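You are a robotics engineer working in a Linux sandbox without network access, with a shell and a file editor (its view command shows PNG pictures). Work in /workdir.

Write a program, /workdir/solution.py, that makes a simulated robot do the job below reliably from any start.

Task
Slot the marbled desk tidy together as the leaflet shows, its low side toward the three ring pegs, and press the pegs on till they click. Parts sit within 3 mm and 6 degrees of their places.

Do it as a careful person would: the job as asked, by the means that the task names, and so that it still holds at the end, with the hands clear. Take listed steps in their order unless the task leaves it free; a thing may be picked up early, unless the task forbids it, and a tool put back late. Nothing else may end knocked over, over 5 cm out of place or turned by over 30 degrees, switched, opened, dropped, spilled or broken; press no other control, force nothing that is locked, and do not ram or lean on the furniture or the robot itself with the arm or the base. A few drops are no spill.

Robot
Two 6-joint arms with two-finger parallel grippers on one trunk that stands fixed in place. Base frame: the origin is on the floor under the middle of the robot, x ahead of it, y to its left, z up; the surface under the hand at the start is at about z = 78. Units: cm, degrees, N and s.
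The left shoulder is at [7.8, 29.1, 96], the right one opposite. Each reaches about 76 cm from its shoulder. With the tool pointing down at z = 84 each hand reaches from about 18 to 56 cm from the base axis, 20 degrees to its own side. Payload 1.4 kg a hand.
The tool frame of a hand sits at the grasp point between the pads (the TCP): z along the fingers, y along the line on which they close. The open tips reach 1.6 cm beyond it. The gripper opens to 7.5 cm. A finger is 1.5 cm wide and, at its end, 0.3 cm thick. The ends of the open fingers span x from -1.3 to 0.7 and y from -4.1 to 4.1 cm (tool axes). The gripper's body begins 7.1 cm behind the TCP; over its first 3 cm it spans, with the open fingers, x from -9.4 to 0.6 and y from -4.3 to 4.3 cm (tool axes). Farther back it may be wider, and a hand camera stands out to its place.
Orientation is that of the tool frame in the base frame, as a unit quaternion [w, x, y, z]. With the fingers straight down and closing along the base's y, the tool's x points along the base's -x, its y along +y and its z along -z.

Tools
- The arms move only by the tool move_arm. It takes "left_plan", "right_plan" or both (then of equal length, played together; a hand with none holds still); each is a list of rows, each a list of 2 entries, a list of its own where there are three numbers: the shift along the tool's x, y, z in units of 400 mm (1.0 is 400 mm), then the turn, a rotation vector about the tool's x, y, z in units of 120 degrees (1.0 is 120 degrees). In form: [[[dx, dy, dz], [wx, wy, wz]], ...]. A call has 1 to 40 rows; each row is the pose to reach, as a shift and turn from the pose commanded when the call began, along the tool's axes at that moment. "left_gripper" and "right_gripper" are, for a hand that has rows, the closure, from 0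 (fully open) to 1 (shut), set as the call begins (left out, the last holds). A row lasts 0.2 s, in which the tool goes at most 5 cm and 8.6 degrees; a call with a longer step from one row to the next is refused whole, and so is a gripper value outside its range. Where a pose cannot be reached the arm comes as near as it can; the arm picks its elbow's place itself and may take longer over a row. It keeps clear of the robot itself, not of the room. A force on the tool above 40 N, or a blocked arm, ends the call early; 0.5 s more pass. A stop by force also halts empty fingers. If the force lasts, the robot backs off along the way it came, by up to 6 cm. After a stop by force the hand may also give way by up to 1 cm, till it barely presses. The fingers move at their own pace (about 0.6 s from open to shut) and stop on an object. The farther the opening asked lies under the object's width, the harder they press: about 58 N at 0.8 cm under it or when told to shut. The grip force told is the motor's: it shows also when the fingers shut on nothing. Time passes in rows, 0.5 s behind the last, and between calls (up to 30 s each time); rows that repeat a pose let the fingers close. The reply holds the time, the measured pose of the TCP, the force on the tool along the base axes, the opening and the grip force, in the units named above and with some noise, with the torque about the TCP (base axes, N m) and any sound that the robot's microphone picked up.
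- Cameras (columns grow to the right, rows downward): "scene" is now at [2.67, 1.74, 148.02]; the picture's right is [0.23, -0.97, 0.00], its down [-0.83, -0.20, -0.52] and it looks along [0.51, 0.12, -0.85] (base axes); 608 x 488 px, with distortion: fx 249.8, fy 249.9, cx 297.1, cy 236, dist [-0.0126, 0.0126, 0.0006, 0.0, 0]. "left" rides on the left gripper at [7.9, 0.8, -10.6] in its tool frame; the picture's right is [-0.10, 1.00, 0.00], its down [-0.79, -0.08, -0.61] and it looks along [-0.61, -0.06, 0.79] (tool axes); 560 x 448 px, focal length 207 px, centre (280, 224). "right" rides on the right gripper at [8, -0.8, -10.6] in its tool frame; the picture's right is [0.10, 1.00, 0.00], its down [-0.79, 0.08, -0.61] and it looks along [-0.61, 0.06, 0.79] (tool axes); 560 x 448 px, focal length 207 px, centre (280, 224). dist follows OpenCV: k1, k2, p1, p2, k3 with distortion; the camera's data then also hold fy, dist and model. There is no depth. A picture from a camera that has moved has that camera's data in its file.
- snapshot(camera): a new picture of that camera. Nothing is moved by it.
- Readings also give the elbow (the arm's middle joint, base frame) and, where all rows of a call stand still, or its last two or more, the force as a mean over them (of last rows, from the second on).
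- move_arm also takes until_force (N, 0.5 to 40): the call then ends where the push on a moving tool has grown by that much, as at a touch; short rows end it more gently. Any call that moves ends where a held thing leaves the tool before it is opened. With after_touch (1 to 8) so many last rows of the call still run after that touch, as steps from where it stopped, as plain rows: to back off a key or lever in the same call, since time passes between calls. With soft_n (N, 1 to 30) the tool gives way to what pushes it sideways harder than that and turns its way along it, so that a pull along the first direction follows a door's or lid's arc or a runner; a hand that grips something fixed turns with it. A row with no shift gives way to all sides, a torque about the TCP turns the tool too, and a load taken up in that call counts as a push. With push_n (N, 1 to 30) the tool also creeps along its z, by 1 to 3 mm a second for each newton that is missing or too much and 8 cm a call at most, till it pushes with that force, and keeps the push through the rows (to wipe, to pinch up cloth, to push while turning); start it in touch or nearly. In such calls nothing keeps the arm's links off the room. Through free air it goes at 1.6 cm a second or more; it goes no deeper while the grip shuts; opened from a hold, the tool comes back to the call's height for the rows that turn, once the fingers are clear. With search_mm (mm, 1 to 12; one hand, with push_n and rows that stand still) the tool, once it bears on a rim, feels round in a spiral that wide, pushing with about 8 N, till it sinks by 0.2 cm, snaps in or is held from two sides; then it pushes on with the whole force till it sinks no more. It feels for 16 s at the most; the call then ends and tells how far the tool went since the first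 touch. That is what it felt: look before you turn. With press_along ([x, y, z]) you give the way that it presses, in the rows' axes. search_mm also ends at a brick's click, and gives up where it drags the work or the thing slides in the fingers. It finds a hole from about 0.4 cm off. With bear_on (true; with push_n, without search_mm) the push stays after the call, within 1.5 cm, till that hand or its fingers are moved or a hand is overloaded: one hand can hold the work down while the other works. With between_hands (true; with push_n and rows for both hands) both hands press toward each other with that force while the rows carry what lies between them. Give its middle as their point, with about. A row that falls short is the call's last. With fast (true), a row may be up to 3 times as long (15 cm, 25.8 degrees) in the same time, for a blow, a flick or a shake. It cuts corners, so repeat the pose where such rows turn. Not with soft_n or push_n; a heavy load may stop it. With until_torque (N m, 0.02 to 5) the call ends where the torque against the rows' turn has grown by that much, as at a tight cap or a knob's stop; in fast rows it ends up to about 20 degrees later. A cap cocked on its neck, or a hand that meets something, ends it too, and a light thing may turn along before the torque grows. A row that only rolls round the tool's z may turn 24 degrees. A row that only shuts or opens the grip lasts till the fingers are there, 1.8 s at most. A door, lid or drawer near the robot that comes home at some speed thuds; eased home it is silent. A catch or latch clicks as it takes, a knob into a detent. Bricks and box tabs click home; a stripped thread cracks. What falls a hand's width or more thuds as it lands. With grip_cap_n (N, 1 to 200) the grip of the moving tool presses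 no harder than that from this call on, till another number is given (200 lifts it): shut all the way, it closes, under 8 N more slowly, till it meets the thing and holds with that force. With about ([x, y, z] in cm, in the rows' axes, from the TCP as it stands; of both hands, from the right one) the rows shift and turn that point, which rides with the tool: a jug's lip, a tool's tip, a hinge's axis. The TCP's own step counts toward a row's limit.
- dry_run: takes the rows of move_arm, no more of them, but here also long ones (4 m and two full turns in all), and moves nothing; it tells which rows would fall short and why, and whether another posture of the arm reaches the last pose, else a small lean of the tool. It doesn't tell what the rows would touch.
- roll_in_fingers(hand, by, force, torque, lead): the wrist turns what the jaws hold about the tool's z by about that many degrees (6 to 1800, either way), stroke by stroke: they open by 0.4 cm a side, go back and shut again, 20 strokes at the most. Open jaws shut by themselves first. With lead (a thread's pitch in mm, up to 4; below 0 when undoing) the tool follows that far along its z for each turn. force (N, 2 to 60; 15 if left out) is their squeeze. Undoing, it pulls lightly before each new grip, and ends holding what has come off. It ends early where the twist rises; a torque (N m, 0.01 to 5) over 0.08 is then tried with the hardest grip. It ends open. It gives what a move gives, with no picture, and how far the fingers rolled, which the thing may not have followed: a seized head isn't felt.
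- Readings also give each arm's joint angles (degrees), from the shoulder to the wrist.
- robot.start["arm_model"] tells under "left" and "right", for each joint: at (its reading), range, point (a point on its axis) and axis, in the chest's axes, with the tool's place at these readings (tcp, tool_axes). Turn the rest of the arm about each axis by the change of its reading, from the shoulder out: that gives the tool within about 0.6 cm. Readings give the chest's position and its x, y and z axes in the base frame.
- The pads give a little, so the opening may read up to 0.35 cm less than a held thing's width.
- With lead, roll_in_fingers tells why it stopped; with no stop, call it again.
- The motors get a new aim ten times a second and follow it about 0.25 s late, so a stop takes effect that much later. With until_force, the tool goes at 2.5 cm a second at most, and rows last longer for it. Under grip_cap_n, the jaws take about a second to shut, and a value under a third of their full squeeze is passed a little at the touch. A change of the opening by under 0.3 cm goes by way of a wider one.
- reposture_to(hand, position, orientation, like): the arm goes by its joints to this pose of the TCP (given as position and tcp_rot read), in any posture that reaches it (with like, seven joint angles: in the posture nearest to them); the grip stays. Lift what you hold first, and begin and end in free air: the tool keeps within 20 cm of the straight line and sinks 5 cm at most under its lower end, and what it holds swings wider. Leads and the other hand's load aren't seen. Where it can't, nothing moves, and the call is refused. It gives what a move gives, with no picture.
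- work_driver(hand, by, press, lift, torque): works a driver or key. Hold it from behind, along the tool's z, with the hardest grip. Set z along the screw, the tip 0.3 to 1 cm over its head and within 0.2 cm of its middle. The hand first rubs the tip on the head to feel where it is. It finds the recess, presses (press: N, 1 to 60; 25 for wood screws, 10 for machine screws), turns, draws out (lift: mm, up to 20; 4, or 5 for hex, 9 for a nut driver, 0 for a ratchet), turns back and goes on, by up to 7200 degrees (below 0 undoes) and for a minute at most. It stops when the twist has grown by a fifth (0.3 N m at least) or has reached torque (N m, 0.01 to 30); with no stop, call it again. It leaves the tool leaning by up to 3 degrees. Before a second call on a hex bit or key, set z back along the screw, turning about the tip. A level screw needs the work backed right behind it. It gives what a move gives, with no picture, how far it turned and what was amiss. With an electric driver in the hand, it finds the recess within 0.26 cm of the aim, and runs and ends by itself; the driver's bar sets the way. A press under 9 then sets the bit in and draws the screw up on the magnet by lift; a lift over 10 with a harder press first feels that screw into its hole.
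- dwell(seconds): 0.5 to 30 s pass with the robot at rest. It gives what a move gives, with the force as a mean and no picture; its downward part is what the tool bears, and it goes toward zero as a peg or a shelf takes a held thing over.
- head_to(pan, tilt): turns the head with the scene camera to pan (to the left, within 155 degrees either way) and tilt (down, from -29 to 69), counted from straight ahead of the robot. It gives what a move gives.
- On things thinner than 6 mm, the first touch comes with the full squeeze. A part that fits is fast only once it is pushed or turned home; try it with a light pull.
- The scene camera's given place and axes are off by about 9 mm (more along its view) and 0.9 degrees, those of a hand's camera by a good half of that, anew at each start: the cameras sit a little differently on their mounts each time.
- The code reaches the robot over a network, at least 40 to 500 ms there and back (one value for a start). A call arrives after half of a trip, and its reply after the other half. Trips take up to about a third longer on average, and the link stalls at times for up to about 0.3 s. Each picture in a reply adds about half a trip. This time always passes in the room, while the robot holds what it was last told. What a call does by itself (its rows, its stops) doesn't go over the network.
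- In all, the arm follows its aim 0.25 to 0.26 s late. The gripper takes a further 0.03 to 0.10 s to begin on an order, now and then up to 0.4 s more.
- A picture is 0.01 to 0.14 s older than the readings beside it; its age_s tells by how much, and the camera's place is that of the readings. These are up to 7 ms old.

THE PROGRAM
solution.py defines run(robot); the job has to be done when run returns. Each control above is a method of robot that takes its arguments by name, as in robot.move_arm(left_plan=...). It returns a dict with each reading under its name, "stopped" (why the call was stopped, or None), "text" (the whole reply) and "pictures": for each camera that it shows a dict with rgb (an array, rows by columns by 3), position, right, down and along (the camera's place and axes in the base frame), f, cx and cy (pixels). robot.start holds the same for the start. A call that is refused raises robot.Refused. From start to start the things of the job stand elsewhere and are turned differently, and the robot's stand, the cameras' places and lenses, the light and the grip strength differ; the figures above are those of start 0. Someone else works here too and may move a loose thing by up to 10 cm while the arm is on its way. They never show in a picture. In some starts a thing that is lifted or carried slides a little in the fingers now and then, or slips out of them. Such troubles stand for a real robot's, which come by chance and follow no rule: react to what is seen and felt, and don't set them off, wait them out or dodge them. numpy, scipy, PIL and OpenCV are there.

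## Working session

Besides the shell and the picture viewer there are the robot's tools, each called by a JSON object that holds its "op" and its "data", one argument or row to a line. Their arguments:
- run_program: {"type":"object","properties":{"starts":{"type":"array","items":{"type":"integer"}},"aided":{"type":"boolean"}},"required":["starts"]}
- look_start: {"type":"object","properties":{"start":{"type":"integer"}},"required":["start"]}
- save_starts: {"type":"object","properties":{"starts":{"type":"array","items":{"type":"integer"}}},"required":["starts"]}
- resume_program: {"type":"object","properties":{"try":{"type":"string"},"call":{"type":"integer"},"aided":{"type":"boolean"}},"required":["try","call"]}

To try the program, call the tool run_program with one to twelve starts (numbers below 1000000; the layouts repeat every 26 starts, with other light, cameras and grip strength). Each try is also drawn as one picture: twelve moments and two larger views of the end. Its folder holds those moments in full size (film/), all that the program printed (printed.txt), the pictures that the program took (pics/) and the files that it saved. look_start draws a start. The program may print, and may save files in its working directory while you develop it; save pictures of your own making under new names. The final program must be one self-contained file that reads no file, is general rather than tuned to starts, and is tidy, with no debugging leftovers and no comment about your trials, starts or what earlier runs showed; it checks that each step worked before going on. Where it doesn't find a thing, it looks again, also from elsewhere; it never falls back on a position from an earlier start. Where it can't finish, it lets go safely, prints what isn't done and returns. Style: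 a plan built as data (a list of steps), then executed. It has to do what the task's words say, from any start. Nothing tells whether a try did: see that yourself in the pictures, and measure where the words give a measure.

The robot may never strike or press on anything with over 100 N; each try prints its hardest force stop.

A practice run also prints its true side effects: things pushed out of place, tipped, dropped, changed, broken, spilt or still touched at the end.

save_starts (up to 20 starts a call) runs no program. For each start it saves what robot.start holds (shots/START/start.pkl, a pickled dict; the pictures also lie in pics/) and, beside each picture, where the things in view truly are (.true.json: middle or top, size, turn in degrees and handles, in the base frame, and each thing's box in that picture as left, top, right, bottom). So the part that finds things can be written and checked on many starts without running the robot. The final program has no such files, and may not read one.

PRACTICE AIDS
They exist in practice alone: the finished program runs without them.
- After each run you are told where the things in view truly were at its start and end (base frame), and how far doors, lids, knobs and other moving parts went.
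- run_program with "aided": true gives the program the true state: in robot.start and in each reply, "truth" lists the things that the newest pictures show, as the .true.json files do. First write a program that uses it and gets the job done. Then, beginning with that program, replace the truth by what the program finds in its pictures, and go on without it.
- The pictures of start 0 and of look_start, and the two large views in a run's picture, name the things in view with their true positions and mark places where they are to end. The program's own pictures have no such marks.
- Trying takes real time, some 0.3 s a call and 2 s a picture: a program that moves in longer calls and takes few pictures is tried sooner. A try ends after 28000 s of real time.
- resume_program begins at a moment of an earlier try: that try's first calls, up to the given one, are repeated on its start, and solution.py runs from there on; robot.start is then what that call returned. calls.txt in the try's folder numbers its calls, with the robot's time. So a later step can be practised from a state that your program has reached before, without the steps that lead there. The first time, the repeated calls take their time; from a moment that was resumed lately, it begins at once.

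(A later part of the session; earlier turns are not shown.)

```bash
cd /workdir; cat dev/p1_*.py dev/p2_*.py dev/p4_*.py
```

```text
"""Builds the marbled desk tidy: three long panels, four cross panels, three ring pegs.

The arms' readings are several degrees off, so every part is measured in the pictures of the
hand cameras, by fitting a model of its edges, and the hands are steered by what is measured.
Lengths are in cm, angles in degrees, and poses are 4 x 4 matrices.
"""
from contextlib import suppress
from itertools import chain, zip_longest

import cv2
import numpy as np
from scipy.spatial.transform import Rotation

# ---------------------------------------------------------------- poses

RAD = np.pi / 180


def turn(vector):
    return cv2.Rodrigues(np.asarray(vector, float) * RAD)[0]


def turn_of(matrix):
    return Rotation.from_matrix(matrix[:3, :3]).as_rotvec(degrees=True)


def pose(position=(0, 0, 0), rotation=None):
    out = np.eye(4)
    out[:3, 3] = position
    if rotation is not None:
        out[:3, :3] = rotation
    return out


def shift(x=0.0, y=0.0, z=0.0):
    return pose((x, y, z))


def spin(x=0.0, y=0.0, z=0.0):
    return pose(rotation=turn((x, y, z)))


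def step(six):
    return pose(six[:3], turn(six[3:]))


def six_of(frame):
    return np.r_[frame[:3, 3], turn_of(frame)]


def inv(frame):
    return pose(-frame[:3, :3].T @ frame[:3, 3], frame[:3, :3].T)


def apply(frame, points):
    return np.asarray(points, float) @ frame[:3, :3].T + frame[:3, 3]


def flat(x, y, z, yaw):
    return pose((x, y, z), turn((0, 0, yaw)))


def yaw_of(frame):
    return np.arctan2(frame[1, 0], frame[0, 0]) / RAD


def wrap(angle):
    return (angle + 180) % 360 - 180


def unit(vectors):
    return vectors / np.maximum(np.linalg.norm(vectors, axis=-1, keepdims=True), 1e-9)


def cross_matrix(v):
    return np.array([[0, -v[2], v[1]], [v[2], 0, -v[0]], [-v[1], v[0], 0]])


def adjoint(frame):
    """Carries a small step (shift, turn) given in this frame's axes into its parent's."""
    out = np.zeros((6, 6))
    out[:3, :3] = out[3:, 3:] = frame[:3, :3]
    out[:3, 3:] = cross_matrix(frame[:3, 3]) @ frame[:3, :3] * RAD
    return out


def spread(*sigmas):
    return np.diag(np.square(np.array(sigmas, float)))


def grid(*axes):
    return np.stack(np.meshgrid(*axes, indexing="ij"), -1).reshape(-1, len(axes))


def span(limit, pitch):
    count = int(round(limit / pitch))
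    return np.arange(-count, count + 1) * pitch


def steps(sixes):
    out = np.tile(np.eye(4), (len(sixes), 1, 1))
    out[:, :3, 3] = sixes[:, :3]
    out[:, :3, :3] = Rotation.from_rotvec(sixes[:, 3:], degrees=True).as_matrix()
    return out


# ---------------------------------------------------------------- the kit

THICK = 0.5                                   # of every panel
SLOT = 0.61                                   # width of slots and grooves
CHAMFER = 0.2
LONG_HALF, CROSS_HALF = 8.0, 5.4
LONG_SLOTS = (-6.6, -2.2, 2.2, 6.6)
LONG_SLOT_FLOOR, CROSS_SLOT_DEPTH = 3.1, 2.45
CROSS_SLOTS = (-4.2, 0.0, 4.2)
HEIGHT = {"blue": 8.7, "yellow": 7.2, "pink": 5.7, "teal": 6.5}     # at the panel's middle
CROSS_SLOPE = 1.5 / 4.2
BASE_HALF, BASE_HEIGHT = (9.0, 8.0), 1.5      # the base's frame lies on its top face
GROOVE_Y = {"blue": 5.4, "yellow": 1.2, "pink": -3.0}
GROOVE_HALF, GROOVE_DEPTH = 8.04, 0.6
LEAN = 8.3                                    # of a long panel that has tipped over in its groove
STUD_X, STUD_Y, STUD_RADIUS, STUD_HEIGHT = (-4.4, 0.0, 4.4), -6.2, 0.3, 0.55
PEG_RADIUS, PEG_HEIGHT = 0.9, 2.2
BOARD_HALF, BOARD_HEIGHT = (9.5, 18.5), 0.9   # the rack's frame lies on its board
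RACK_Y = tuple(15.8 - 4.4 * i for i in range(7))
RAIL_HALF, RAIL_HEIGHT, RAIL_GAP, RAIL_THICK = 5.0, 2.0, 0.7, 0.6


class Shape:
    """Edges to look for, and convex blocks that hide what lies behind them.

    An edge is (start, end, normal of one face, normal of the other, colour). With two equal
    normals it is a marking on a face, and they point away from the named colour.
    """

    def __init__(self, edges=(), blocks=(), rounds=()):
        self.edges, self.blocks, self.rounds = list(edges), list(blocks), list(rounds)

    def __add__(self, other):
        return Shape(self.edges + other.edges, self.blocks + other.blocks, self.rounds + other.rounds)


def block(x, y, z, slope=0.0):
    """Six half-spaces (n, d), n . p <= d; the top may rise along x."""
    return np.array([[-1, 0, 0, -x[0]], [1, 0, 0, x[1]], [0, -1, 0, -y[0]], [0, 1, 0, y[1]],
                     [0, 0, -1, -z[0]], [-slope, 0, 1, z[1]]], float)


def prism_edges(outline, y, colour):
    """The edges of an anticlockwise outline in x and z that is drawn out between two y."""
    points = np.array([(x, 0, z) for x, z in outline], float)
    along = unit(np.roll(points, -1, 0) - points)
    normals = np.c_[along[:, 2], np.zeros(len(points)), -along[:, 0]]
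    edges = []
    for i, point in enumerate(points):
        following = points[(i + 1) % len(points)]
        for level, face in zip(y, (-1, 1)):
            edges.append((point + (0, level, 0), following + (0, level, 0), normals[i], (0, face, 0), colour))
        if np.cross(along[i - 1], along[i])[1] < 0:
            edges.append((point + (0, y[0], 0), point + (0, y[1], 0), normals[i - 1], normals[i], colour))
    return edges


def box(x, y, z, colour=None):
    outline = [(x[0], z[0]), (x[1], z[0]), (x[1], z[1]), (x[0], z[1])]
    return Shape(prism_edges(outline, y, colour) if colour else [], [block(x, y, z)])


def slot_outline(x, mouth, floor):
    """One slot, passed from -x to +x if it opens downward, else from +x to -x."""
    way = np.sign(floor - mouth)
    half = [(SLOT / 2 + CHAMFER, mouth), (SLOT / 2, mouth + way * CHAMFER), (SLOT / 2, floor)]
    return [(x - way * dx, z) for dx, z in half] + [(x + way * dx, z) for dx, z in half[::-1]]


def teeth(half, slots):
    ends = [-half] + [x + side * SLOT / 2 for x in slots for side in (-1, 1)] + [half]
    return list(zip(ends[::2], ends[1::2]))


def panel_shape(colour):
    """A panel's frame lies in the middle of its lower edge; a cross panel is high at +x."""
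    y, top = (-THICK / 2, THICK / 2), HEIGHT[colour]
    if colour == "teal":
        half = CROSS_HALF
        outline = [(-half, 0)] + [p for x in CROSS_SLOTS for p in slot_outline(x, 0, CROSS_SLOT_DEPTH)]
        outline += [(half, 0), (half, top + half * CROSS_SLOPE), (-half, top - half * CROSS_SLOPE)]
        blocks = [block((-half, half), y, (CROSS_SLOT_DEPTH, top), CROSS_SLOPE)]
        blocks += [block(x, y, (0, CROSS_SLOT_DEPTH)) for x in teeth(half, CROSS_SLOTS)]
    else:
        half = LONG_HALF
        outline = [(-half, 0), (half, 0), (half, top)]
        outline += [p for x in LONG_SLOTS[::-1] for p in slot_outline(x, top, LONG_SLOT_FLOOR)] + [(-half, top)]
        blocks = [block((-half, half), y, (0, LONG_SLOT_FLOOR))]
        blocks += [block(x, y, (LONG_SLOT_FLOOR, top)) for x in teeth(half, LONG_SLOTS)]
    return Shape(prism_edges(outline, y, colour), blocks)


def marking(x, y, colour, inside):
    """A rectangle on the plane z = 0 with the colour inside it or outside it."""
    corners = np.array([(x[0], y[0], 0), (x[1], y[0], 0), (x[1], y[1], 0), (x[0], y[1], 0)], float)
    outward = np.array([(0, -1, 0), (1, 0, 0), (0, 1, 0), (-1, 0, 0)], float) * (1 if inside else -1)
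    return Shape([(corners[i], corners[(i + 1) % 4], outward[i], outward[i], colour) for i in range(4)])


def base_shape(free_grooves, free_studs):
    x, y = (-BASE_HALF[0], BASE_HALF[0]), (-BASE_HALF[1], BASE_HALF[1])
    shape = marking(x, y, "rim", True) + box(x, y, (-BASE_HEIGHT, -0.05))
    for colour in free_grooves:
        middle = GROOVE_Y[colour]
        shape += marking((-GROOVE_HALF, GROOVE_HALF), (middle - SLOT / 2, middle + SLOT / 2), "white", False)
    for stud in free_studs:
        shape += Shape(rounds=[((stud, STUD_Y, 0), ((STUD_RADIUS, 0), (STUD_RADIUS, STUD_HEIGHT - 0.2)), "brass")])
    return shape


def rack_shape():
    x, y = (-BOARD_HALF[0], BOARD_HALF[0]), (-BOARD_HALF[1], BOARD_HALF[1])
    shape = box(x, y, (-BOARD_HEIGHT, 0), "wood")
    for middle in RACK_Y:
        for near in (middle + RAIL_GAP / 2, middle - RAIL_GAP / 2 - RAIL_THICK):
            shape += box((-RAIL_HALF, RAIL_HALF), (near, near + RAIL_THICK), (0, RAIL_HEIGHT))
    return shape


def peg_shape(colour):
    """A peg's frame lies in the middle of its foot."""
    profile = ((PEG_RADIUS - 0.06, 0), (PEG_RADIUS, 0.06), (PEG_RADIUS, PEG_HEIGHT - 0.25), (PEG_RADIUS - 0.25, PEG_HEIGHT))
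    inner = PEG_RADIUS * 0.7
    return Shape(blocks=[block((-inner, inner), (-inner, inner), (0, PEG_HEIGHT - 0.2))],
                 rounds=[((0, 0, 0), profile, "red" if colour == "orange" else colour)])


# A finger in the tool's axes, y counted outward from its pad: its outer front edge and the pad's rear edge.
FINGER_FRONT = np.array([(0.75, 0.18, 1.07), (0.75, 0.40, -0.13), (0.75, 0.58, -1.23),
                         (0.75, 1.06, -2.43), (0.75, 1.66, -3.83), (0.75, 2.24, -5.23)])
FINGER_REAR = np.array([(-1.30, 0, 0.77), (-2.19, 0, -0.43), (-3.13, 0, -1.93), (-3.98, 0, -3.23)])
FINGER_END = np.array([(0.4, 0, 1.57), (-0.4, 0, 1.57)])
FINGER_ROOT = np.array([(0.75, 2.6, -6.2), (0.75, 2.6, -7.1), (-5.0, 0, -7.1)])
TIP = 1.6


def finger(points, opening, side):
    return (points + (0, opening / 2, 0)) * (1, side, 1)


def fingers_shape(opening):
    edges = []
    for side in (-1, 1):
        for line, normal in ((FINGER_FRONT, (0, side, 0)), (FINGER_REAR, (0, -side, 0)), (FINGER_END, (0, -side, 1))):
            points = finger(line, opening, side)
            edges += [(a, b, normal, normal, "dark") for a, b in zip(points, points[1:])]
    return Shape(edges)


def gripper_shape(opening):
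    """What a gripper and its wrist hide from another camera."""
    wide = opening / 2
    return (box((-2.2, 0.9), (-wide - 0.7, wide + 0.7), (-1, TIP + 0.1)) + box((-5, 0.9), (-wide - 2.3, wide + 2.3), (-7, -1))
            + box((-9.5, 2), (-5, 5), (-26, -7)) + box((2, 10.5), (-3, 3), (-14, -8.5)))


def filled(corners, pitch):
    """Points all over a four-cornered face."""
    a, b, c, d = np.array(corners, float)
    counts = [int(max(np.linalg.norm(p - q), np.linalg.norm(r - s)) / pitch) + 2 for p, q, r, s in ((a, b, d, c), (a, d, b, c))]
    u, v = grid(*(np.linspace(0, 1, count) for count in counts)).T[..., None]
    return (a * (1 - u) + b * u) * (1 - v) + (d * (1 - u) + c * u) * v


# A finger's cross-sections: z, x of its rear and front edge, and its thickness.
FINGER_CUTS = ((1.57, -0.4, 0.4, 0.2), (1.0, -1.15, 0.75, 0.3), (-0.3, -2.1, 0.75, 0.45), (-1.3, -2.8, 0.75, 0.6),
               (-3.3, -4.0, 0.75, 1.45), (-7.1, -5.0, 0.75, 2.6))
FINGER_POINTS = np.vstack([filled([(r, t * out, z), (f, t * out, z), (g, u * out, w), (s, u * out, w)], 0.4 - z / 8)
                           for (z, r, f, t), (w, s, g, u) in zip(FINGER_CUTS, FINGER_CUTS[1:]) for out in (0, 1)])
BODY_POINTS = np.vstack([filled([(x, -wide, z), (x, wide, z), (u, wide, w), (u, -wide, w)], 1.0) for x, z, u, w, wide in (
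    (-9.6, -6.9, 0.8, -6.9, 4.6), (-9.6, -6.9, -9.6, -12, 4.6), (0.8, -8.5, 6.2, -11.6, 1.5),
    (6.2, -11.6, 9.8, -9.1, 3.0), (9.8, -9.1, 11.3, -11.1, 3.0))])


def hand_points(opening):
    return np.vstack([finger(FINGER_POINTS, opening, -1), finger(FINGER_POINTS, opening, 1), BODY_POINTS])


# ---------------------------------------------------------------- the arms

class Trouble(Exception):
    """A step did not go as planned."""


def hand(position, heading=0.0, tilt=0.0):
    """A tool pose: fingers down and closing across the heading, then tilted to point along it."""
    return pose(position, turn((0, 0, heading)) @ turn((0, -tilt, 0)) @ np.diag([-1.0, 1.0, -1.0]))


def straight(corners, pace):
    """Poses on straight lines from the first corner on, at most pace cm or three times as many degrees apart."""
    poses = []
    for start, end in zip(corners, corners[1:]):
        way = six_of(inv(start) @ end)
        count = int(np.ceil(max(np.linalg.norm(way[:3]) / pace, np.linalg.norm(way[3:]) / (3 * pace), 0.1)))
        poses += [start @ step(way * (i + 1) / count) for i in range(count)]
    return poses


def row_of(six):
    return [(six[:3] / 40).tolist(), (six[3:] / 120).tolist()]


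# What makes a tool lie elsewhere than it is read, and how large each part may be.
JOINT_ZERO, SAG, STAND, WRIST, LOCAL = slice(0, 6), slice(6, 9), slice(9, 15), slice(15, 21), slice(21, 27)
LOCAL_SIZES = np.array([0.12, 0.12, 0.12, 0.25, 0.25, 0.25])
ERROR_SIZES = np.r_[0.7, 0.7, 0.7, 3.5, 3.5, 3.5, [0.25] * 3, [1.2] * 3, [0.5] * 3, [0.2] * 3, [0.7] * 3, LOCAL_SIZES]
STRAIGHTEST_ELBOW = 27.0                      # a straighter arm droops more than it reads
FULL_OPENING = 7.5


class Arm:
    """Moves one hand. Its poses are true ones: the readings, corrected by the estimated errors."""

    def __init__(self, robot, side, errors):
        self.robot, self.side, self.errors = robot, side, errors
        start, model = robot.start, robot.start["arm_model"][side]
        chest = pose(start["chest position"], np.array(start["chest axes"], float).T)
        self.used = np.linalg.norm(model["axis"], axis=1) > 0.5
        self.zero, self.limits = np.array(model["at"])[self.used], np.array(model["range"])[self.used]
        self.limits[2, 0] = STRAIGHTEST_ELBOW
        self.axes = unit(np.array(model["axis"])[self.used] @ chest[:3, :3].T)
        self.points = apply(chest, model["point"])[self.used]
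        self.tool_at_zero = chest @ pose(model["tcp"], Rotation.from_matrix(np.array(model["tool_axes"]).T).as_matrix())
        self.heard = ""
        self.read(start)
        self.told_mount = inv(self.reading) @ Picture(start["pictures"][side]).camera
        self.mount, self.looked_from = self.told_mount, self.reading

    def read(self, reply):
        w, x, y, z = reply[self.side + "_tcp_rot"]
        self.joints = np.array(reply[self.side + "_joint angles"], float)[self.used]
        self.take_reading(pose(reply[self.side + "_position"], Rotation.from_quat((x, y, z, w)).as_matrix()))
        self.force = np.array(reply[self.side + "_force"], float)
        self.opening, self.squeeze = reply[self.side + "_opening"], reply[self.side + "_finger_force"]

    def take_reading(self, reading):
        self.reading = reading
        self.joints = self.solve(reading, self.joints, self.as_read)[0]

    def as_read(self, joints):
        """The tool's pose by the robot's own model, and its steps (in its own axes) per degree of each joint."""
        frame, axes, points = np.eye(4), np.empty((6, 3)), np.empty((6, 3))
        for i, angle in enumerate(joints - self.zero):
            axes[i], points[i] = frame[:3, :3] @ self.axes[i], apply(frame, self.points[i])
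            rotation = turn(self.axes[i] * angle)
            frame = frame @ pose(self.points[i] - rotation @ self.points[i], rotation)
        frame = frame @ self.tool_at_zero
        rates = np.c_[np.cross(axes, frame[:3, 3] - points) * RAD @ frame[:3, :3], axes @ frame[:3, :3]]
        return frame, rates.T, points

    def truly(self, joints):
        """The tool's true pose, its steps per degree of each joint, and per unit of each error."""
        frame, rates, points = self.as_read(joints)
        masses = np.array([points[1:3].mean(0), points[2:4].mean(0), points[4], (points[5] + frame[:3, 3]) / 2])
        axis = frame[:3, :3] @ rates[3:, 1]
        loads = np.array([np.cross(masses[i:] - points[i + 1], (0, 0, -0.09)).sum(0) @ axis for i in range(3)])
        bent = joints + self.errors[JOINT_ZERO]
        bent[1:4] += self.errors[SAG] * loads
        frame, rates, _ = self.as_read(bent)
        foot = pose(self.points[0])
        stand = foot @ step(self.errors[STAND])
        frame = stand @ inv(foot) @ frame @ step(self.errors[WRIST] + self.errors[LOCAL])
        return frame, rates, np.hstack([rates, rates[:, 1:4] * loads, adjoint(inv(frame) @ stand), np.eye(6), np.eye(6)])

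    @property
    def tool(self):
        return self.truly(self.joints)[0]

    def bearing(self, point):
        return np.arctan2(*(np.asarray(point)[:2] - self.points[0, :2])[::-1]) / RAD

    def solve(self, target, joints=None, model=None):
        """The joint angles for a pose, and by how many degrees they keep clear of their limits."""
        if joints is None:
            bearing = self.bearing(target[:3, 3])
            heading = np.arctan2(-target[0, 1], target[1, 1]) / RAD
            joints = np.array([-bearing, 30, 90, 55, 90, wrap(heading - bearing)])
        for _ in range(20):
            frame, rates, _ = (model or self.truly)(joints)
            miss = six_of(inv(frame) @ target)
            if np.abs(miss).max() < 0.003:
                return joints, min((joints - self.limits[:, 0]).min(), (self.limits[:, 1] - joints).min())
            change = np.linalg.solve(rates.T @ rates + 1e-4 * np.eye(6), rates.T @ miss)
            joints = joints + change * min(1, 25 / np.abs(change).max())
        return joints, -99.0

    def room(self, *targets):
        """The least clearance from the joint limits at these poses, in degrees; below 0 if one is out of reach."""
        least = np.inf
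        for target in targets:
            least = min(least, self.solve(target)[1])
            if least < 0:
                break
        return least

    def meets_body(self, target):
        row = row_of(six_of(inv(self.reading) @ self.as_read(self.solve(target)[0])[0]))
        return "body" in self.robot.dry_run(**{self.side + "_plan": [row]})["text"]

    def send(self, path, opening=None, **options):
        """Runs through a path of joint angles, a row for each."""
        readings = [self.as_read(joints)[0] for joints in path]
        if opening is not None:
            options[self.side + "_gripper"] = float(np.clip(1 - opening / FULL_OPENING, 0, 1))
        origin = self.reading
        while readings:
            sixes = [six_of(inv(origin) @ reading) for reading in readings[:40]]
            count = next((i for i, six in enumerate(sixes) if np.linalg.norm(six[3:]) > 110), len(sixes))
            rows = [row_of(six) for six in sixes[:count]]
            reply = self.robot.move_arm(**{self.side + "_plan": rows}, **options)
            self.read(reply)
            self.heard += str(reply.get("heard", ""))
            if reply["stopped"]:
                raise Trouble(f"the {self.side} arm was stopped ({reply['stopped']})")
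            if "out of reach" in reply["text"] and np.abs(rows).max() > 1e-3:
                raise Trouble(f"the {self.side} arm fell short")
            origin, readings = readings[count - 1], readings[count:]

    def trace(self, poses, **options):
        """Runs through the poses, a row for each."""
        path = [self.joints]
        for target in poses:
            joints, room = self.solve(target, path[-1])
            if room < -2:
                raise Trouble(f"the {self.side} arm cannot reach far enough")
            path.append(joints)
        self.send(path[1:], **options)

    def line(self, *targets, pace=2.0, **options):
        self.trace(straight((self.tool, *targets), pace), **options)

    def swing(self, target, **options):
        """Goes to the pose by the joints, with a soft start and end."""
        joints, room = self.solve(target)
        if room < 0:
            raise Trouble(f"the {self.side} arm cannot reach far enough")
        rates = np.array([self.as_read(self.joints + part * (joints - self.joints))[1] @ (joints - self.joints)
                          for part in np.linspace(0, 1, 7)])
        count = max(np.linalg.norm(rates[:, :3], axis=1).max() / 2.6, np.linalg.norm(rates[:, 3:], axis=1).max() / 4.8)
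        parts = (1 - np.cos(np.linspace(0, np.pi, int(count) + 3)[1:])) / 2
        self.send([self.joints + part * (joints - self.joints) for part in parts], **options)

    def settle(self, target, within=(0.1, 0.1, 0.1), tries=5):
        """Goes to the pose, and nudges the hand till it rests that near to it along the tool's axes."""
        for _ in range(tries):
            miss = six_of(inv(self.tool) @ target)
            if (np.abs(miss) < np.r_[within, 0.4, 0.4, 0.4]).all() or self.force[2] > 15:
                break
            self.line(target, pace=1.0)

    def grip(self, opening, **options):
        self.send([self.joints] * 2, opening, **options)
```

```bash
cd /workdir; cat dev/p5_*.py dev/p6_*.py
```

```text
# ---------------------------------------------------------------- where things are

TABLE = 78.0
PACKED = (("teal", 0), ("blue", 0), ("teal", 0), ("pink", 0), ("teal", 180), ("yellow", 0), ("teal", 0))
# How far off a thing's pose may be: three shifts and three turns, in its own axes.
SPOTTED = spread(3, 3, 0, 0, 0, 10)
GUESSED = spread(0.5, 0.5, 0.05, 0.2, 0.2, 3)
NUDGED = spread(0.25, 0.25, 0.02, 0.1, 0.1, 1.0)
SLOTTED = spread(0.1, 0.05, 0.03, 0.7, 0.2, 0.3)
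SEATED = spread(0.03, 0.03, 0.01, 0.5, 0.1, 0.2)
TIPPED = spread(0, 0, 0, 2, 0, 0)
FIT_FLOOR = spread(0.015, 0.015, 0.015, 0.04, 0.04, 0.04)


def own_axes(frame, doubt):
    about = adjoint(pose(rotation=frame[:3, :3].T))
    return about @ doubt @ about.T


class Thing:
    """Its place is counted from what it is on: a hand, another thing, or else the robot's base."""

    def __init__(self, name, shape, colour=None):
        self.name, self.shape, self.colour = name, shape, colour
        self.on = self.place = self.index = self.lost_at = None

    @property
    def known(self):
        return self.place is not None and (not isinstance(self.on, Thing) or self.on.known)

    @property
    def frame(self):
        if self.on is None:
            return self.place
        return (self.on.tool if isinstance(self.on, Arm) else self.on.frame) @ self.place


class World:
    """A Kalman filter over the errors of the arms and of the head's camera, and the places of the things."""

    def __init__(self, robot):
        self.robot = robot
        self.rack, self.base = Thing("rack", rack_shape()), Thing("base", base_shape(GROOVE_Y, STUD_X))
        self.panels = [Thing(colour + " panel", panel_shape(colour), colour) for colour, _ in PACKED]
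        self.pegs = [Thing(colour + " peg", peg_shape(colour), colour) for colour in ("orange", "purple", "orange")]
        self.things = [self.rack, self.base] + self.panels + self.pegs
        sizes = np.r_[ERROR_SIZES, ERROR_SIZES, 0.8, 0.8, 1.2, 0.8, 0.8, 0.8]
        self.errors, count = np.zeros(len(sizes)), len(ERROR_SIZES)
        self.covariance = spread(*sizes, *np.zeros(6 * len(self.things)))
        self.index = {"left": np.arange(count), "right": count + np.arange(count), "scene": 2 * count + np.arange(6)}
        self.whites = {camera: [] for camera in self.index}
        self.arms = {"left": Arm(robot, "left", self.errors[:count]),
                     "right": Arm(robot, "right", self.errors[count:2 * count])}
        for number, thing in enumerate(self.things):
            thing.index = len(sizes) + 6 * number + np.arange(6)
        for panel, (_, yaw), y in zip(self.panels, PACKED, RACK_Y):
            self.put(panel, self.rack, flat(0, y, 0, yaw), SLOTTED)

    def parts_on(self, thing):
        return [part for part in self.things if part.on is thing]

    def loose_on(self, thing):
        """The long panels on the base, which may tip in their grooves till a cross panel locks them."""
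        parts = self.parts_on(thing)
        return parts if thing is self.base and all(part.colour in GROOVE_Y for part in parts) else []

    def body(self, thing):
        return [(thing.shape, np.eye(4))] + [(part.shape, part.place) for part in self.parts_on(thing)]

    def loosen(self, thing, by=NUDGED):
        self.covariance[np.ix_(thing.index, thing.index)] += by

    def bend(self, arm):
        """Allows for an arm that gives way, more than it reads, to what it touches."""
        local = self.index[arm.side][LOCAL]
        self.covariance[local, local] += (2 * LOCAL_SIZES) ** 2

    def put(self, thing, on, place, doubt):
        """Starts afresh with a thing."""
        thing.on, thing.place = on, place
        self.covariance[thing.index] = self.covariance[:, thing.index] = 0
        self.loosen(thing, doubt)

    def picture(self, camera, data=None):
        """Takes a picture. The part of an arm's error that follows no rule fades as the hand moves on."""
        picture = Picture(data or self.robot.snapshot(camera=camera)["pictures"][camera], self.whites[camera])
        picture.name, picture.told, arm = camera, picture.camera, self.arms.get(camera)
        if arm:
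            arm.take_reading(picture.told @ inv(arm.told_mount))
            hide_gripper(picture, arm.mount, arm.opening)
            moved, arm.looked_from = six_of(inv(arm.looked_from) @ arm.reading), arm.reading
            kept = 0.9 * np.exp(-np.linalg.norm(moved / (12, 12, 12, 30, 30, 30)))
            local = self.index[camera][LOCAL]
            self.errors[local] *= kept
            self.covariance[local] *= kept
            self.covariance[:, local] *= kept
            self.covariance[local, local] += (1 - kept ** 2) * LOCAL_SIZES ** 2
        self.camera(picture)
        return picture

    def rates(self, thing):
        """The steps of a thing or a tool, in its own axes, per unit of each part of the filter's state."""
        rates = np.zeros((6, len(self.covariance)))
        if isinstance(thing, Arm):
            rates[:, self.index[thing.side]] = thing.truly(thing.joints)[2]
        elif thing is not None:
            rates = adjoint(inv(thing.place)) @ self.rates(thing.on)
            rates[:, thing.index] = np.eye(6)
        return rates

    def camera(self, picture):
        """Brings the camera's pose in a fresh picture up to date, and returns its rates."""
        arm = self.arms.get(picture.name)
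        if arm:
            picture.camera = arm.tool @ arm.mount
            return adjoint(inv(arm.mount)) @ self.rates(arm)
        picture.camera = picture.told @ step(self.errors[self.index["scene"]])
        return np.eye(len(self.covariance))[self.index["scene"]]

    def expect(self, picture, thing):
        """A thing's pose in the camera, and the rates and the covariance of it and of the leans of its loose parts."""
        by_camera = self.camera(picture)
        frame = inv(picture.camera) @ thing.frame
        by_leans = np.eye(len(self.covariance))[[part.index[3] for part in self.loose_on(thing)]]
        rates = np.vstack([self.rates(thing) - adjoint(inv(frame)) @ by_camera, by_leans])
        eye = inv(frame)[:3, 3]
        depth = np.r_[unit(eye) * 0.04 * np.clip(np.linalg.norm(eye) - 25, 0, 20), 0, 0, 0]     # is seen poorly from afar
        doubt = rates @ self.covariance @ rates.T
        doubt[:6, :6] += FIT_FLOOR + np.outer(depth, depth)
        return frame, rates, doubt

    def others(self, picture, thing):
        """The parts that may hide the thing, with their poses in the camera."""
        seen = inv(picture.camera)
        return ([(other.shape, seen @ other.frame) for other in self.things if other.known and thing not in (other, other.on)]
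                + [(gripper_shape(arm.opening), seen @ arm.tool) for arm in self.arms.values() if arm.side != picture.name])

    def measure(self, picture, thing):
        """Fits a thing near its expected place; changes nothing."""
        guess, _, doubt = self.expect(picture, thing)
        return search(picture, self.body(thing), guess, doubt, self.others(picture, thing))

    def accept(self, picture, thing, found):
        done = np.zeros(len(self.covariance))
        for _ in range(3):
            guess, rates, doubt = self.expect(picture, thing)
            gain = self.covariance @ rates.T @ np.linalg.inv(doubt)
            change = gain @ np.r_[six_of(inv(guess) @ found.frame) + rates[:6] @ done, found.tipped] - done
            self.errors += change[:len(self.errors)]
            for each in self.things:
                if each.place is not None:
                    each.place = each.place @ step(change[each.index])
            done += change
        self.covariance -= gain @ (doubt - np.linalg.inv(found.information + np.linalg.inv(doubt))) @ gain.T
        self.covariance = (self.covariance + self.covariance.T) / 2
        self.camera(picture)

    def see(self, picture, thing, share=0.5, count=40, moved=0.0):
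        """Measures a thing that may have moved by so much; tells whether it was there."""
        saved = self.covariance.copy()
        self.loosen(thing, moved)
        found = self.measure(picture, thing)
        guess, _, doubt = self.expect(picture, thing)
        surprise = six_of(inv(guess) @ found.frame)
        if thing.on is None and surprise @ np.linalg.solve(doubt[:6, :6], surprise) > 12:
            note("SURPRISE", surprise)
            self.loosen(thing, own_axes(thing.place, GUESSED))
            found = self.measure(picture, thing)
        seen = found.share >= share and found.count >= count
        note("see", picture.name, thing.name, "%.2f" % found.share, found.count, six_of(inv(self.expect(picture, thing)[0]) @ found.frame), *([found.tipped, "leans", np.array([turn_of(inv(groove_seat(p.colour)) @ p.place)[0] for p in self.loose_on(thing)]) + found.tipped] if len(found.tipped) else []))
        overlay(picture, found, thing.name)
        if seen:
            self.accept(picture, thing, found)
        else:
            self.covariance = saved
        return seen

    def reconsider(self, picture, thing, places):
        """Moves a part to one of these places on its stand, if it fits the picture clearly better there."""
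        places, scores = [thing.place] + places, []
        for thing.place in places:
            scores.append(self.measure(picture, thing).score)
        scores[0] = 1.5 * scores[0] + 10
        thing.place = places[np.argmax(scores)]
        if np.argmax(scores): note("RECONSIDER", picture.name, thing.name, np.array(scores), six_of(inv(places[0]) @ thing.place))

    def trials(self, picture, thing, places, doubt):
        """Fits a loose thing at each of these places, with a doubt in the base's axes; changes nothing."""
        saved, fits = (thing.on, thing.place, self.covariance.copy()), []
        for place in places:
            self.put(thing, None, place, own_axes(place, doubt))
            fits.append(self.measure(picture, thing))
        thing.on, thing.place, self.covariance = saved
        return fits

    def choose(self, picture, thing, places, doubt, share, count):
        """Tells whether a loose thing is at one of these places, and notes it."""
        tries = list(zip(self.trials(picture, thing, places, doubt), places))
        found, place = max(tries, key=lambda t: t[0].score)
        note("choose", picture.name, thing.name, [("%.2f" % f.share, f.count) for f, w in tries], place[:3, 3], yaw_of(place))
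        overlay(picture, found, thing.name)
        if found.share < share or found.count < count:
            return False
        self.put(thing, None, place, own_axes(place, doubt + SPOTTED))
        self.accept(picture, thing, found)
        return True

    def sweep(self, picture, thing, height, middle, reach, yaws, share):
        """Tries the rack or the base all over a piece of the table, at these yaws; tells whether it is there."""
        self.camera(picture)
        seen, scores, sixes = inv(picture.camera), [], []
        pitch = 0.75
        blur = 1.2 if picture.name == "scene" else 2.0
        for some in np.array_split(yaws, max(1, len(yaws) // 6)):
            typical = seen @ flat(*middle, TABLE + height, np.mean(some))
            outline = Outline(picture, self.body(thing), typical, spacing=picture.f[0] * 2.5 / max(typical[2, 3], 15), clip=False)
            sixes.append(grid(middle[0] + span(reach[0], pitch), middle[1] + span(reach[1], pitch), [TABLE + height], [0], [0], some))
            scores.append(match(picture, outline, seen @ steps(sixes[-1]), blur))
        sixes = np.vstack(sixes)
        best = best_few(np.concatenate(scores), sixes, 6, (2, 2, 1, 1, 1, 12))
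        return self.choose(picture, thing, steps(sixes[best]), GUESSED, share, 60)

    def clearance(self, tool, opening, *spared):
        """How far a hand with that pose keeps from the table and from all known things but the spared ones."""
        points = apply(tool, hand_points(opening))
        least = points[:, 2].min() - TABLE
        for thing in self.things:
            if thing.known and thing not in spared and not isinstance(thing.on, Arm):
                planes = np.array(thing.shape.blocks)
                outside = apply(inv(thing.frame), points) @ planes[..., :3].reshape(-1, 3).T - planes[..., 3].ravel()
                least = min(least, outside.reshape(len(points), -1, 6).max(2).min() - 0.3 * (thing in self.pegs))
        return least


# ---------------------------------------------------------------- looking and getting about

TRAVEL = 92.0                                 # an empty hand passes over all panels at this height
WATCH = 101.0                                 # the height of a camera that watches the other hand
APART = 12.5                                  # its hand keeps that far from the other one
ROOM = 6.0                                    # degrees that a planned pose keeps from the joints' limits


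def groove_seat(colour):
    return flat(0, GROOVE_Y[colour], -GROOVE_DEPTH, 180)


def lifted(frame, by):
    return shift(z=by) @ frame


def tilt_on(part):
    """The tilt of the hand when the part that it holds is upright."""
    return np.arctan2(-part.place[0, 2], -part.place[2, 2]) / RAD


def first(options, trouble):
    """The first of the options; it is a trouble if there is none."""
    for option in options:
        return option
    raise Trouble(trouble)


class Bench:
    """What all steps share: finding things, and moving the hands between them."""

    def __init__(self, robot):
        self.robot, self.world = robot, World(robot)
        self.left, self.right = self.world.arms["left"], self.world.arms["right"]
        self.rack, self.base, self.watcher = self.world.rack, self.world.base, None
        for arm in (self.left, self.right):
            arm.mount = inv(calibrate_mount(Picture(robot.start["pictures"][arm.side]), arm.mount, arm.opening).frame)

    def home(self):
        """Where the base is worked on: left of the rack, clear of the leaflet."""
        middle = apply(self.rack.frame, (-1, 33.5, 0))
        return np.array([max(middle[0], 41.0), middle[1]])

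    def other(self, arm):
        return self.right if arm is self.left else self.left

    def held(self, arm):
        return next(iter(self.world.parts_on(arm)), None)

    def above(self, arm, tool, height=TRAVEL):
        """A pose of that height from which the arm can come straight to the given one, or None."""
        rise = max(0, height - tool[2, 3])
        back, inward = -tool[:3, 2] * (1, 1, 0) / -tool[2, 2], unit((arm.points[0] - tool[:3, 3]) * (1, 1, 0))
        shifts = [back * min(rise, 9)] + [inward * by for by in (0, 4, 8, 12, 16)]
        return next((high for by in shifts if arm.room(high := pose(by + (0, 0, rise)) @ tool) > ROOM), None)

    def rise(self, arm):
        if arm.tool[2, 3] < TRAVEL - 1:
            high = self.above(arm, arm.tool)
            arm.line(arm.tool @ shift(z=-6) if high is None else high)

    def travel(self, arm, target, **options):
        """Takes an empty hand up and over to above the pose."""
        high = self.above(arm, target)
        if high is None:
            raise Trouble(f"the {arm.side} arm cannot get above its work")
        watcher, self.watcher = self.watcher, None
        if watcher is self.other(arm):
            self.park(watcher)
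        self.rise(arm)
        arm.swing(high, **options)

    def park(self, arm, aside=(0, 0)):
        x, y = (29, self.home()[1] - 3) if arm is self.left and self.rack.known else (30, 14 if arm is self.left else -38)
        poses = (hand((x + aside[0], y + aside[1], z), 0, tilt) for z, tilt in ((99, 0), (99, 8), (97, 12), (94, 20)))
        target = first((tool for tool in poses if arm.room(tool) > ROOM + 1), f"the {arm.side} arm cannot get out of the way")
        if np.abs(six_of(inv(arm.tool) @ target)).max() > 4:
            self.travel(arm, target)

    def find_rack(self):
        world = self.world
        for aside in ((0, 0), (-6, 3), (-8, -6)):
            self.park(self.right, aside)
            if aside[0]:
                self.park(self.left, aside)
            picture = world.picture("scene")
            if world.sweep(picture, self.rack, BOARD_HEIGHT, (45, -8), (18, 28), span(20, 4), 0.45):
                return
        raise Trouble("the rack is not to be seen")

    def find_base(self):
        world = self.world
        for aside in (None, (0, 0), (-4, -12), (4, -6)):
            if aside:
                self.park(self.left, aside)
            picture = world.picture("left")
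            world.see(picture, self.rack, 0.45)
            if world.sweep(picture, self.base, BASE_HEIGHT, self.home() + (3, 2), (17, 17), np.arange(0, 360, 5), 0.58):
                return
        raise Trouble("the base is not to be seen")

    def survey(self):
        """Makes sure of where the rack and the base are."""
        for thing, find in ((self.rack, self.find_rack), (self.base, self.find_base)):
            if not thing.known:
                find()

    def mind_leans(self, picture):
        """Any jolt may tip the loose panels in their grooves, a little or all the way."""
        for panel in self.world.loose_on(self.base):
            seat = groove_seat(panel.colour)
            now = turn_of(inv(seat) @ panel.place)[0]
            self.world.loosen(panel, TIPPED)
            self.world.reconsider(picture, panel, [seat @ spin(x=lean) for lean in (-LEAN, 0, LEAN) if abs(lean - now) > LEAN / 2])

    def look(self, arm, thing):
        """Measures the rack or the base in a new picture."""
        for _ in range(2):
            picture = self.world.picture(arm.side)
            if thing is self.base:
                self.mind_leans(picture)
            if self.world.see(picture, thing, 0.38, 25) or self.world.see(picture, thing, 0.45, 25, GUESSED):
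                return picture
        thing.place = None
        raise Trouble(f"the {thing.name} is not where it was")

    def watch(self, arm, frame):
        """Sets an idle hand's camera before the face of a panel that has this pose."""
        aim, views = frame[:3, 3], []
        for aside, distance, tilt in grid(span(45, 15), (29, 32, 35, 39, 44), (45, 35)):
            tool = hand((0, 0, 0), arm.bearing(aim) + aside, tilt)
            way = unit(tool[:3, 2] * (1, 1, 0))
            eye = np.array([*(aim - distance * way)[:2], WATCH])
            tool = pose(eye - tool[:3, :3] @ arm.mount[:3, 3]) @ tool
            crowding = max(0, APART - abs((tool[:3, 3] - aim) @ frame[:3, 1]))
            if eye[0] > 17 and np.linalg.norm(eye[:2] - arm.points[0, :2]) > 16:
                views.append((min(abs(way @ frame[:3, 1]), 0.85) / (distance + abs(aside) / 30 + 2 * crowding), tool))
        view = first((tool for _, tool in sorted(views, key=lambda view: -view[0]) if arm.room(tool) > ROOM),
                     f"the {arm.side} camera cannot get a view")
        self.watcher = arm
        if np.abs(six_of(inv(arm.tool) @ view)).max() > 5:
            self.rise(arm)
            arm.swing(view, opening=FULL_OPENING)

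    def close(self, arm, width, asked=0.0):
        """Closes the fingers, and makes sure that they hold something of that width."""
        arm.grip(asked)
        if not width - 0.35 < arm.opening < width + 0.15:
            arm.grip(asked)
        note("gripped", arm.opening, arm.squeeze, arm.force)
        if not width - 0.35 < arm.opening < width + 0.15:
            raise Trouble(f"the {arm.side} hand closed to {arm.opening} cm, not on what it was meant to hold")

    def withdraw(self, arm):
        """Brings a hand up from wherever it is."""
        if arm.tool[2, 3] < TRAVEL - 1:
            highs = (lifted(arm.tool, by) for by in (4.5, 3))
            arm.line(next((high for high in highs if arm.room(high) > 0), arm.tool @ shift(z=-4.5)), pace=0.7)
            self.rise(arm)

    def recover(self):
        """Brings the hands up, after a step has gone wrong; a hand keeps its part if it still has it."""
        for arm in (self.left, self.right):
            part = self.held(arm)
            if part:
                arm.grip(0)
                if arm.opening < (0.2 if part in self.world.panels else 1.3):
                    note("LOST", part.name)
                    part.lost_at, part.on, part.place = part.frame, None, None
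            elif arm.squeeze > 5 and arm.opening > 0.2:
                arm.grip(arm.opening + 0.6)
            self.withdraw(arm)
```

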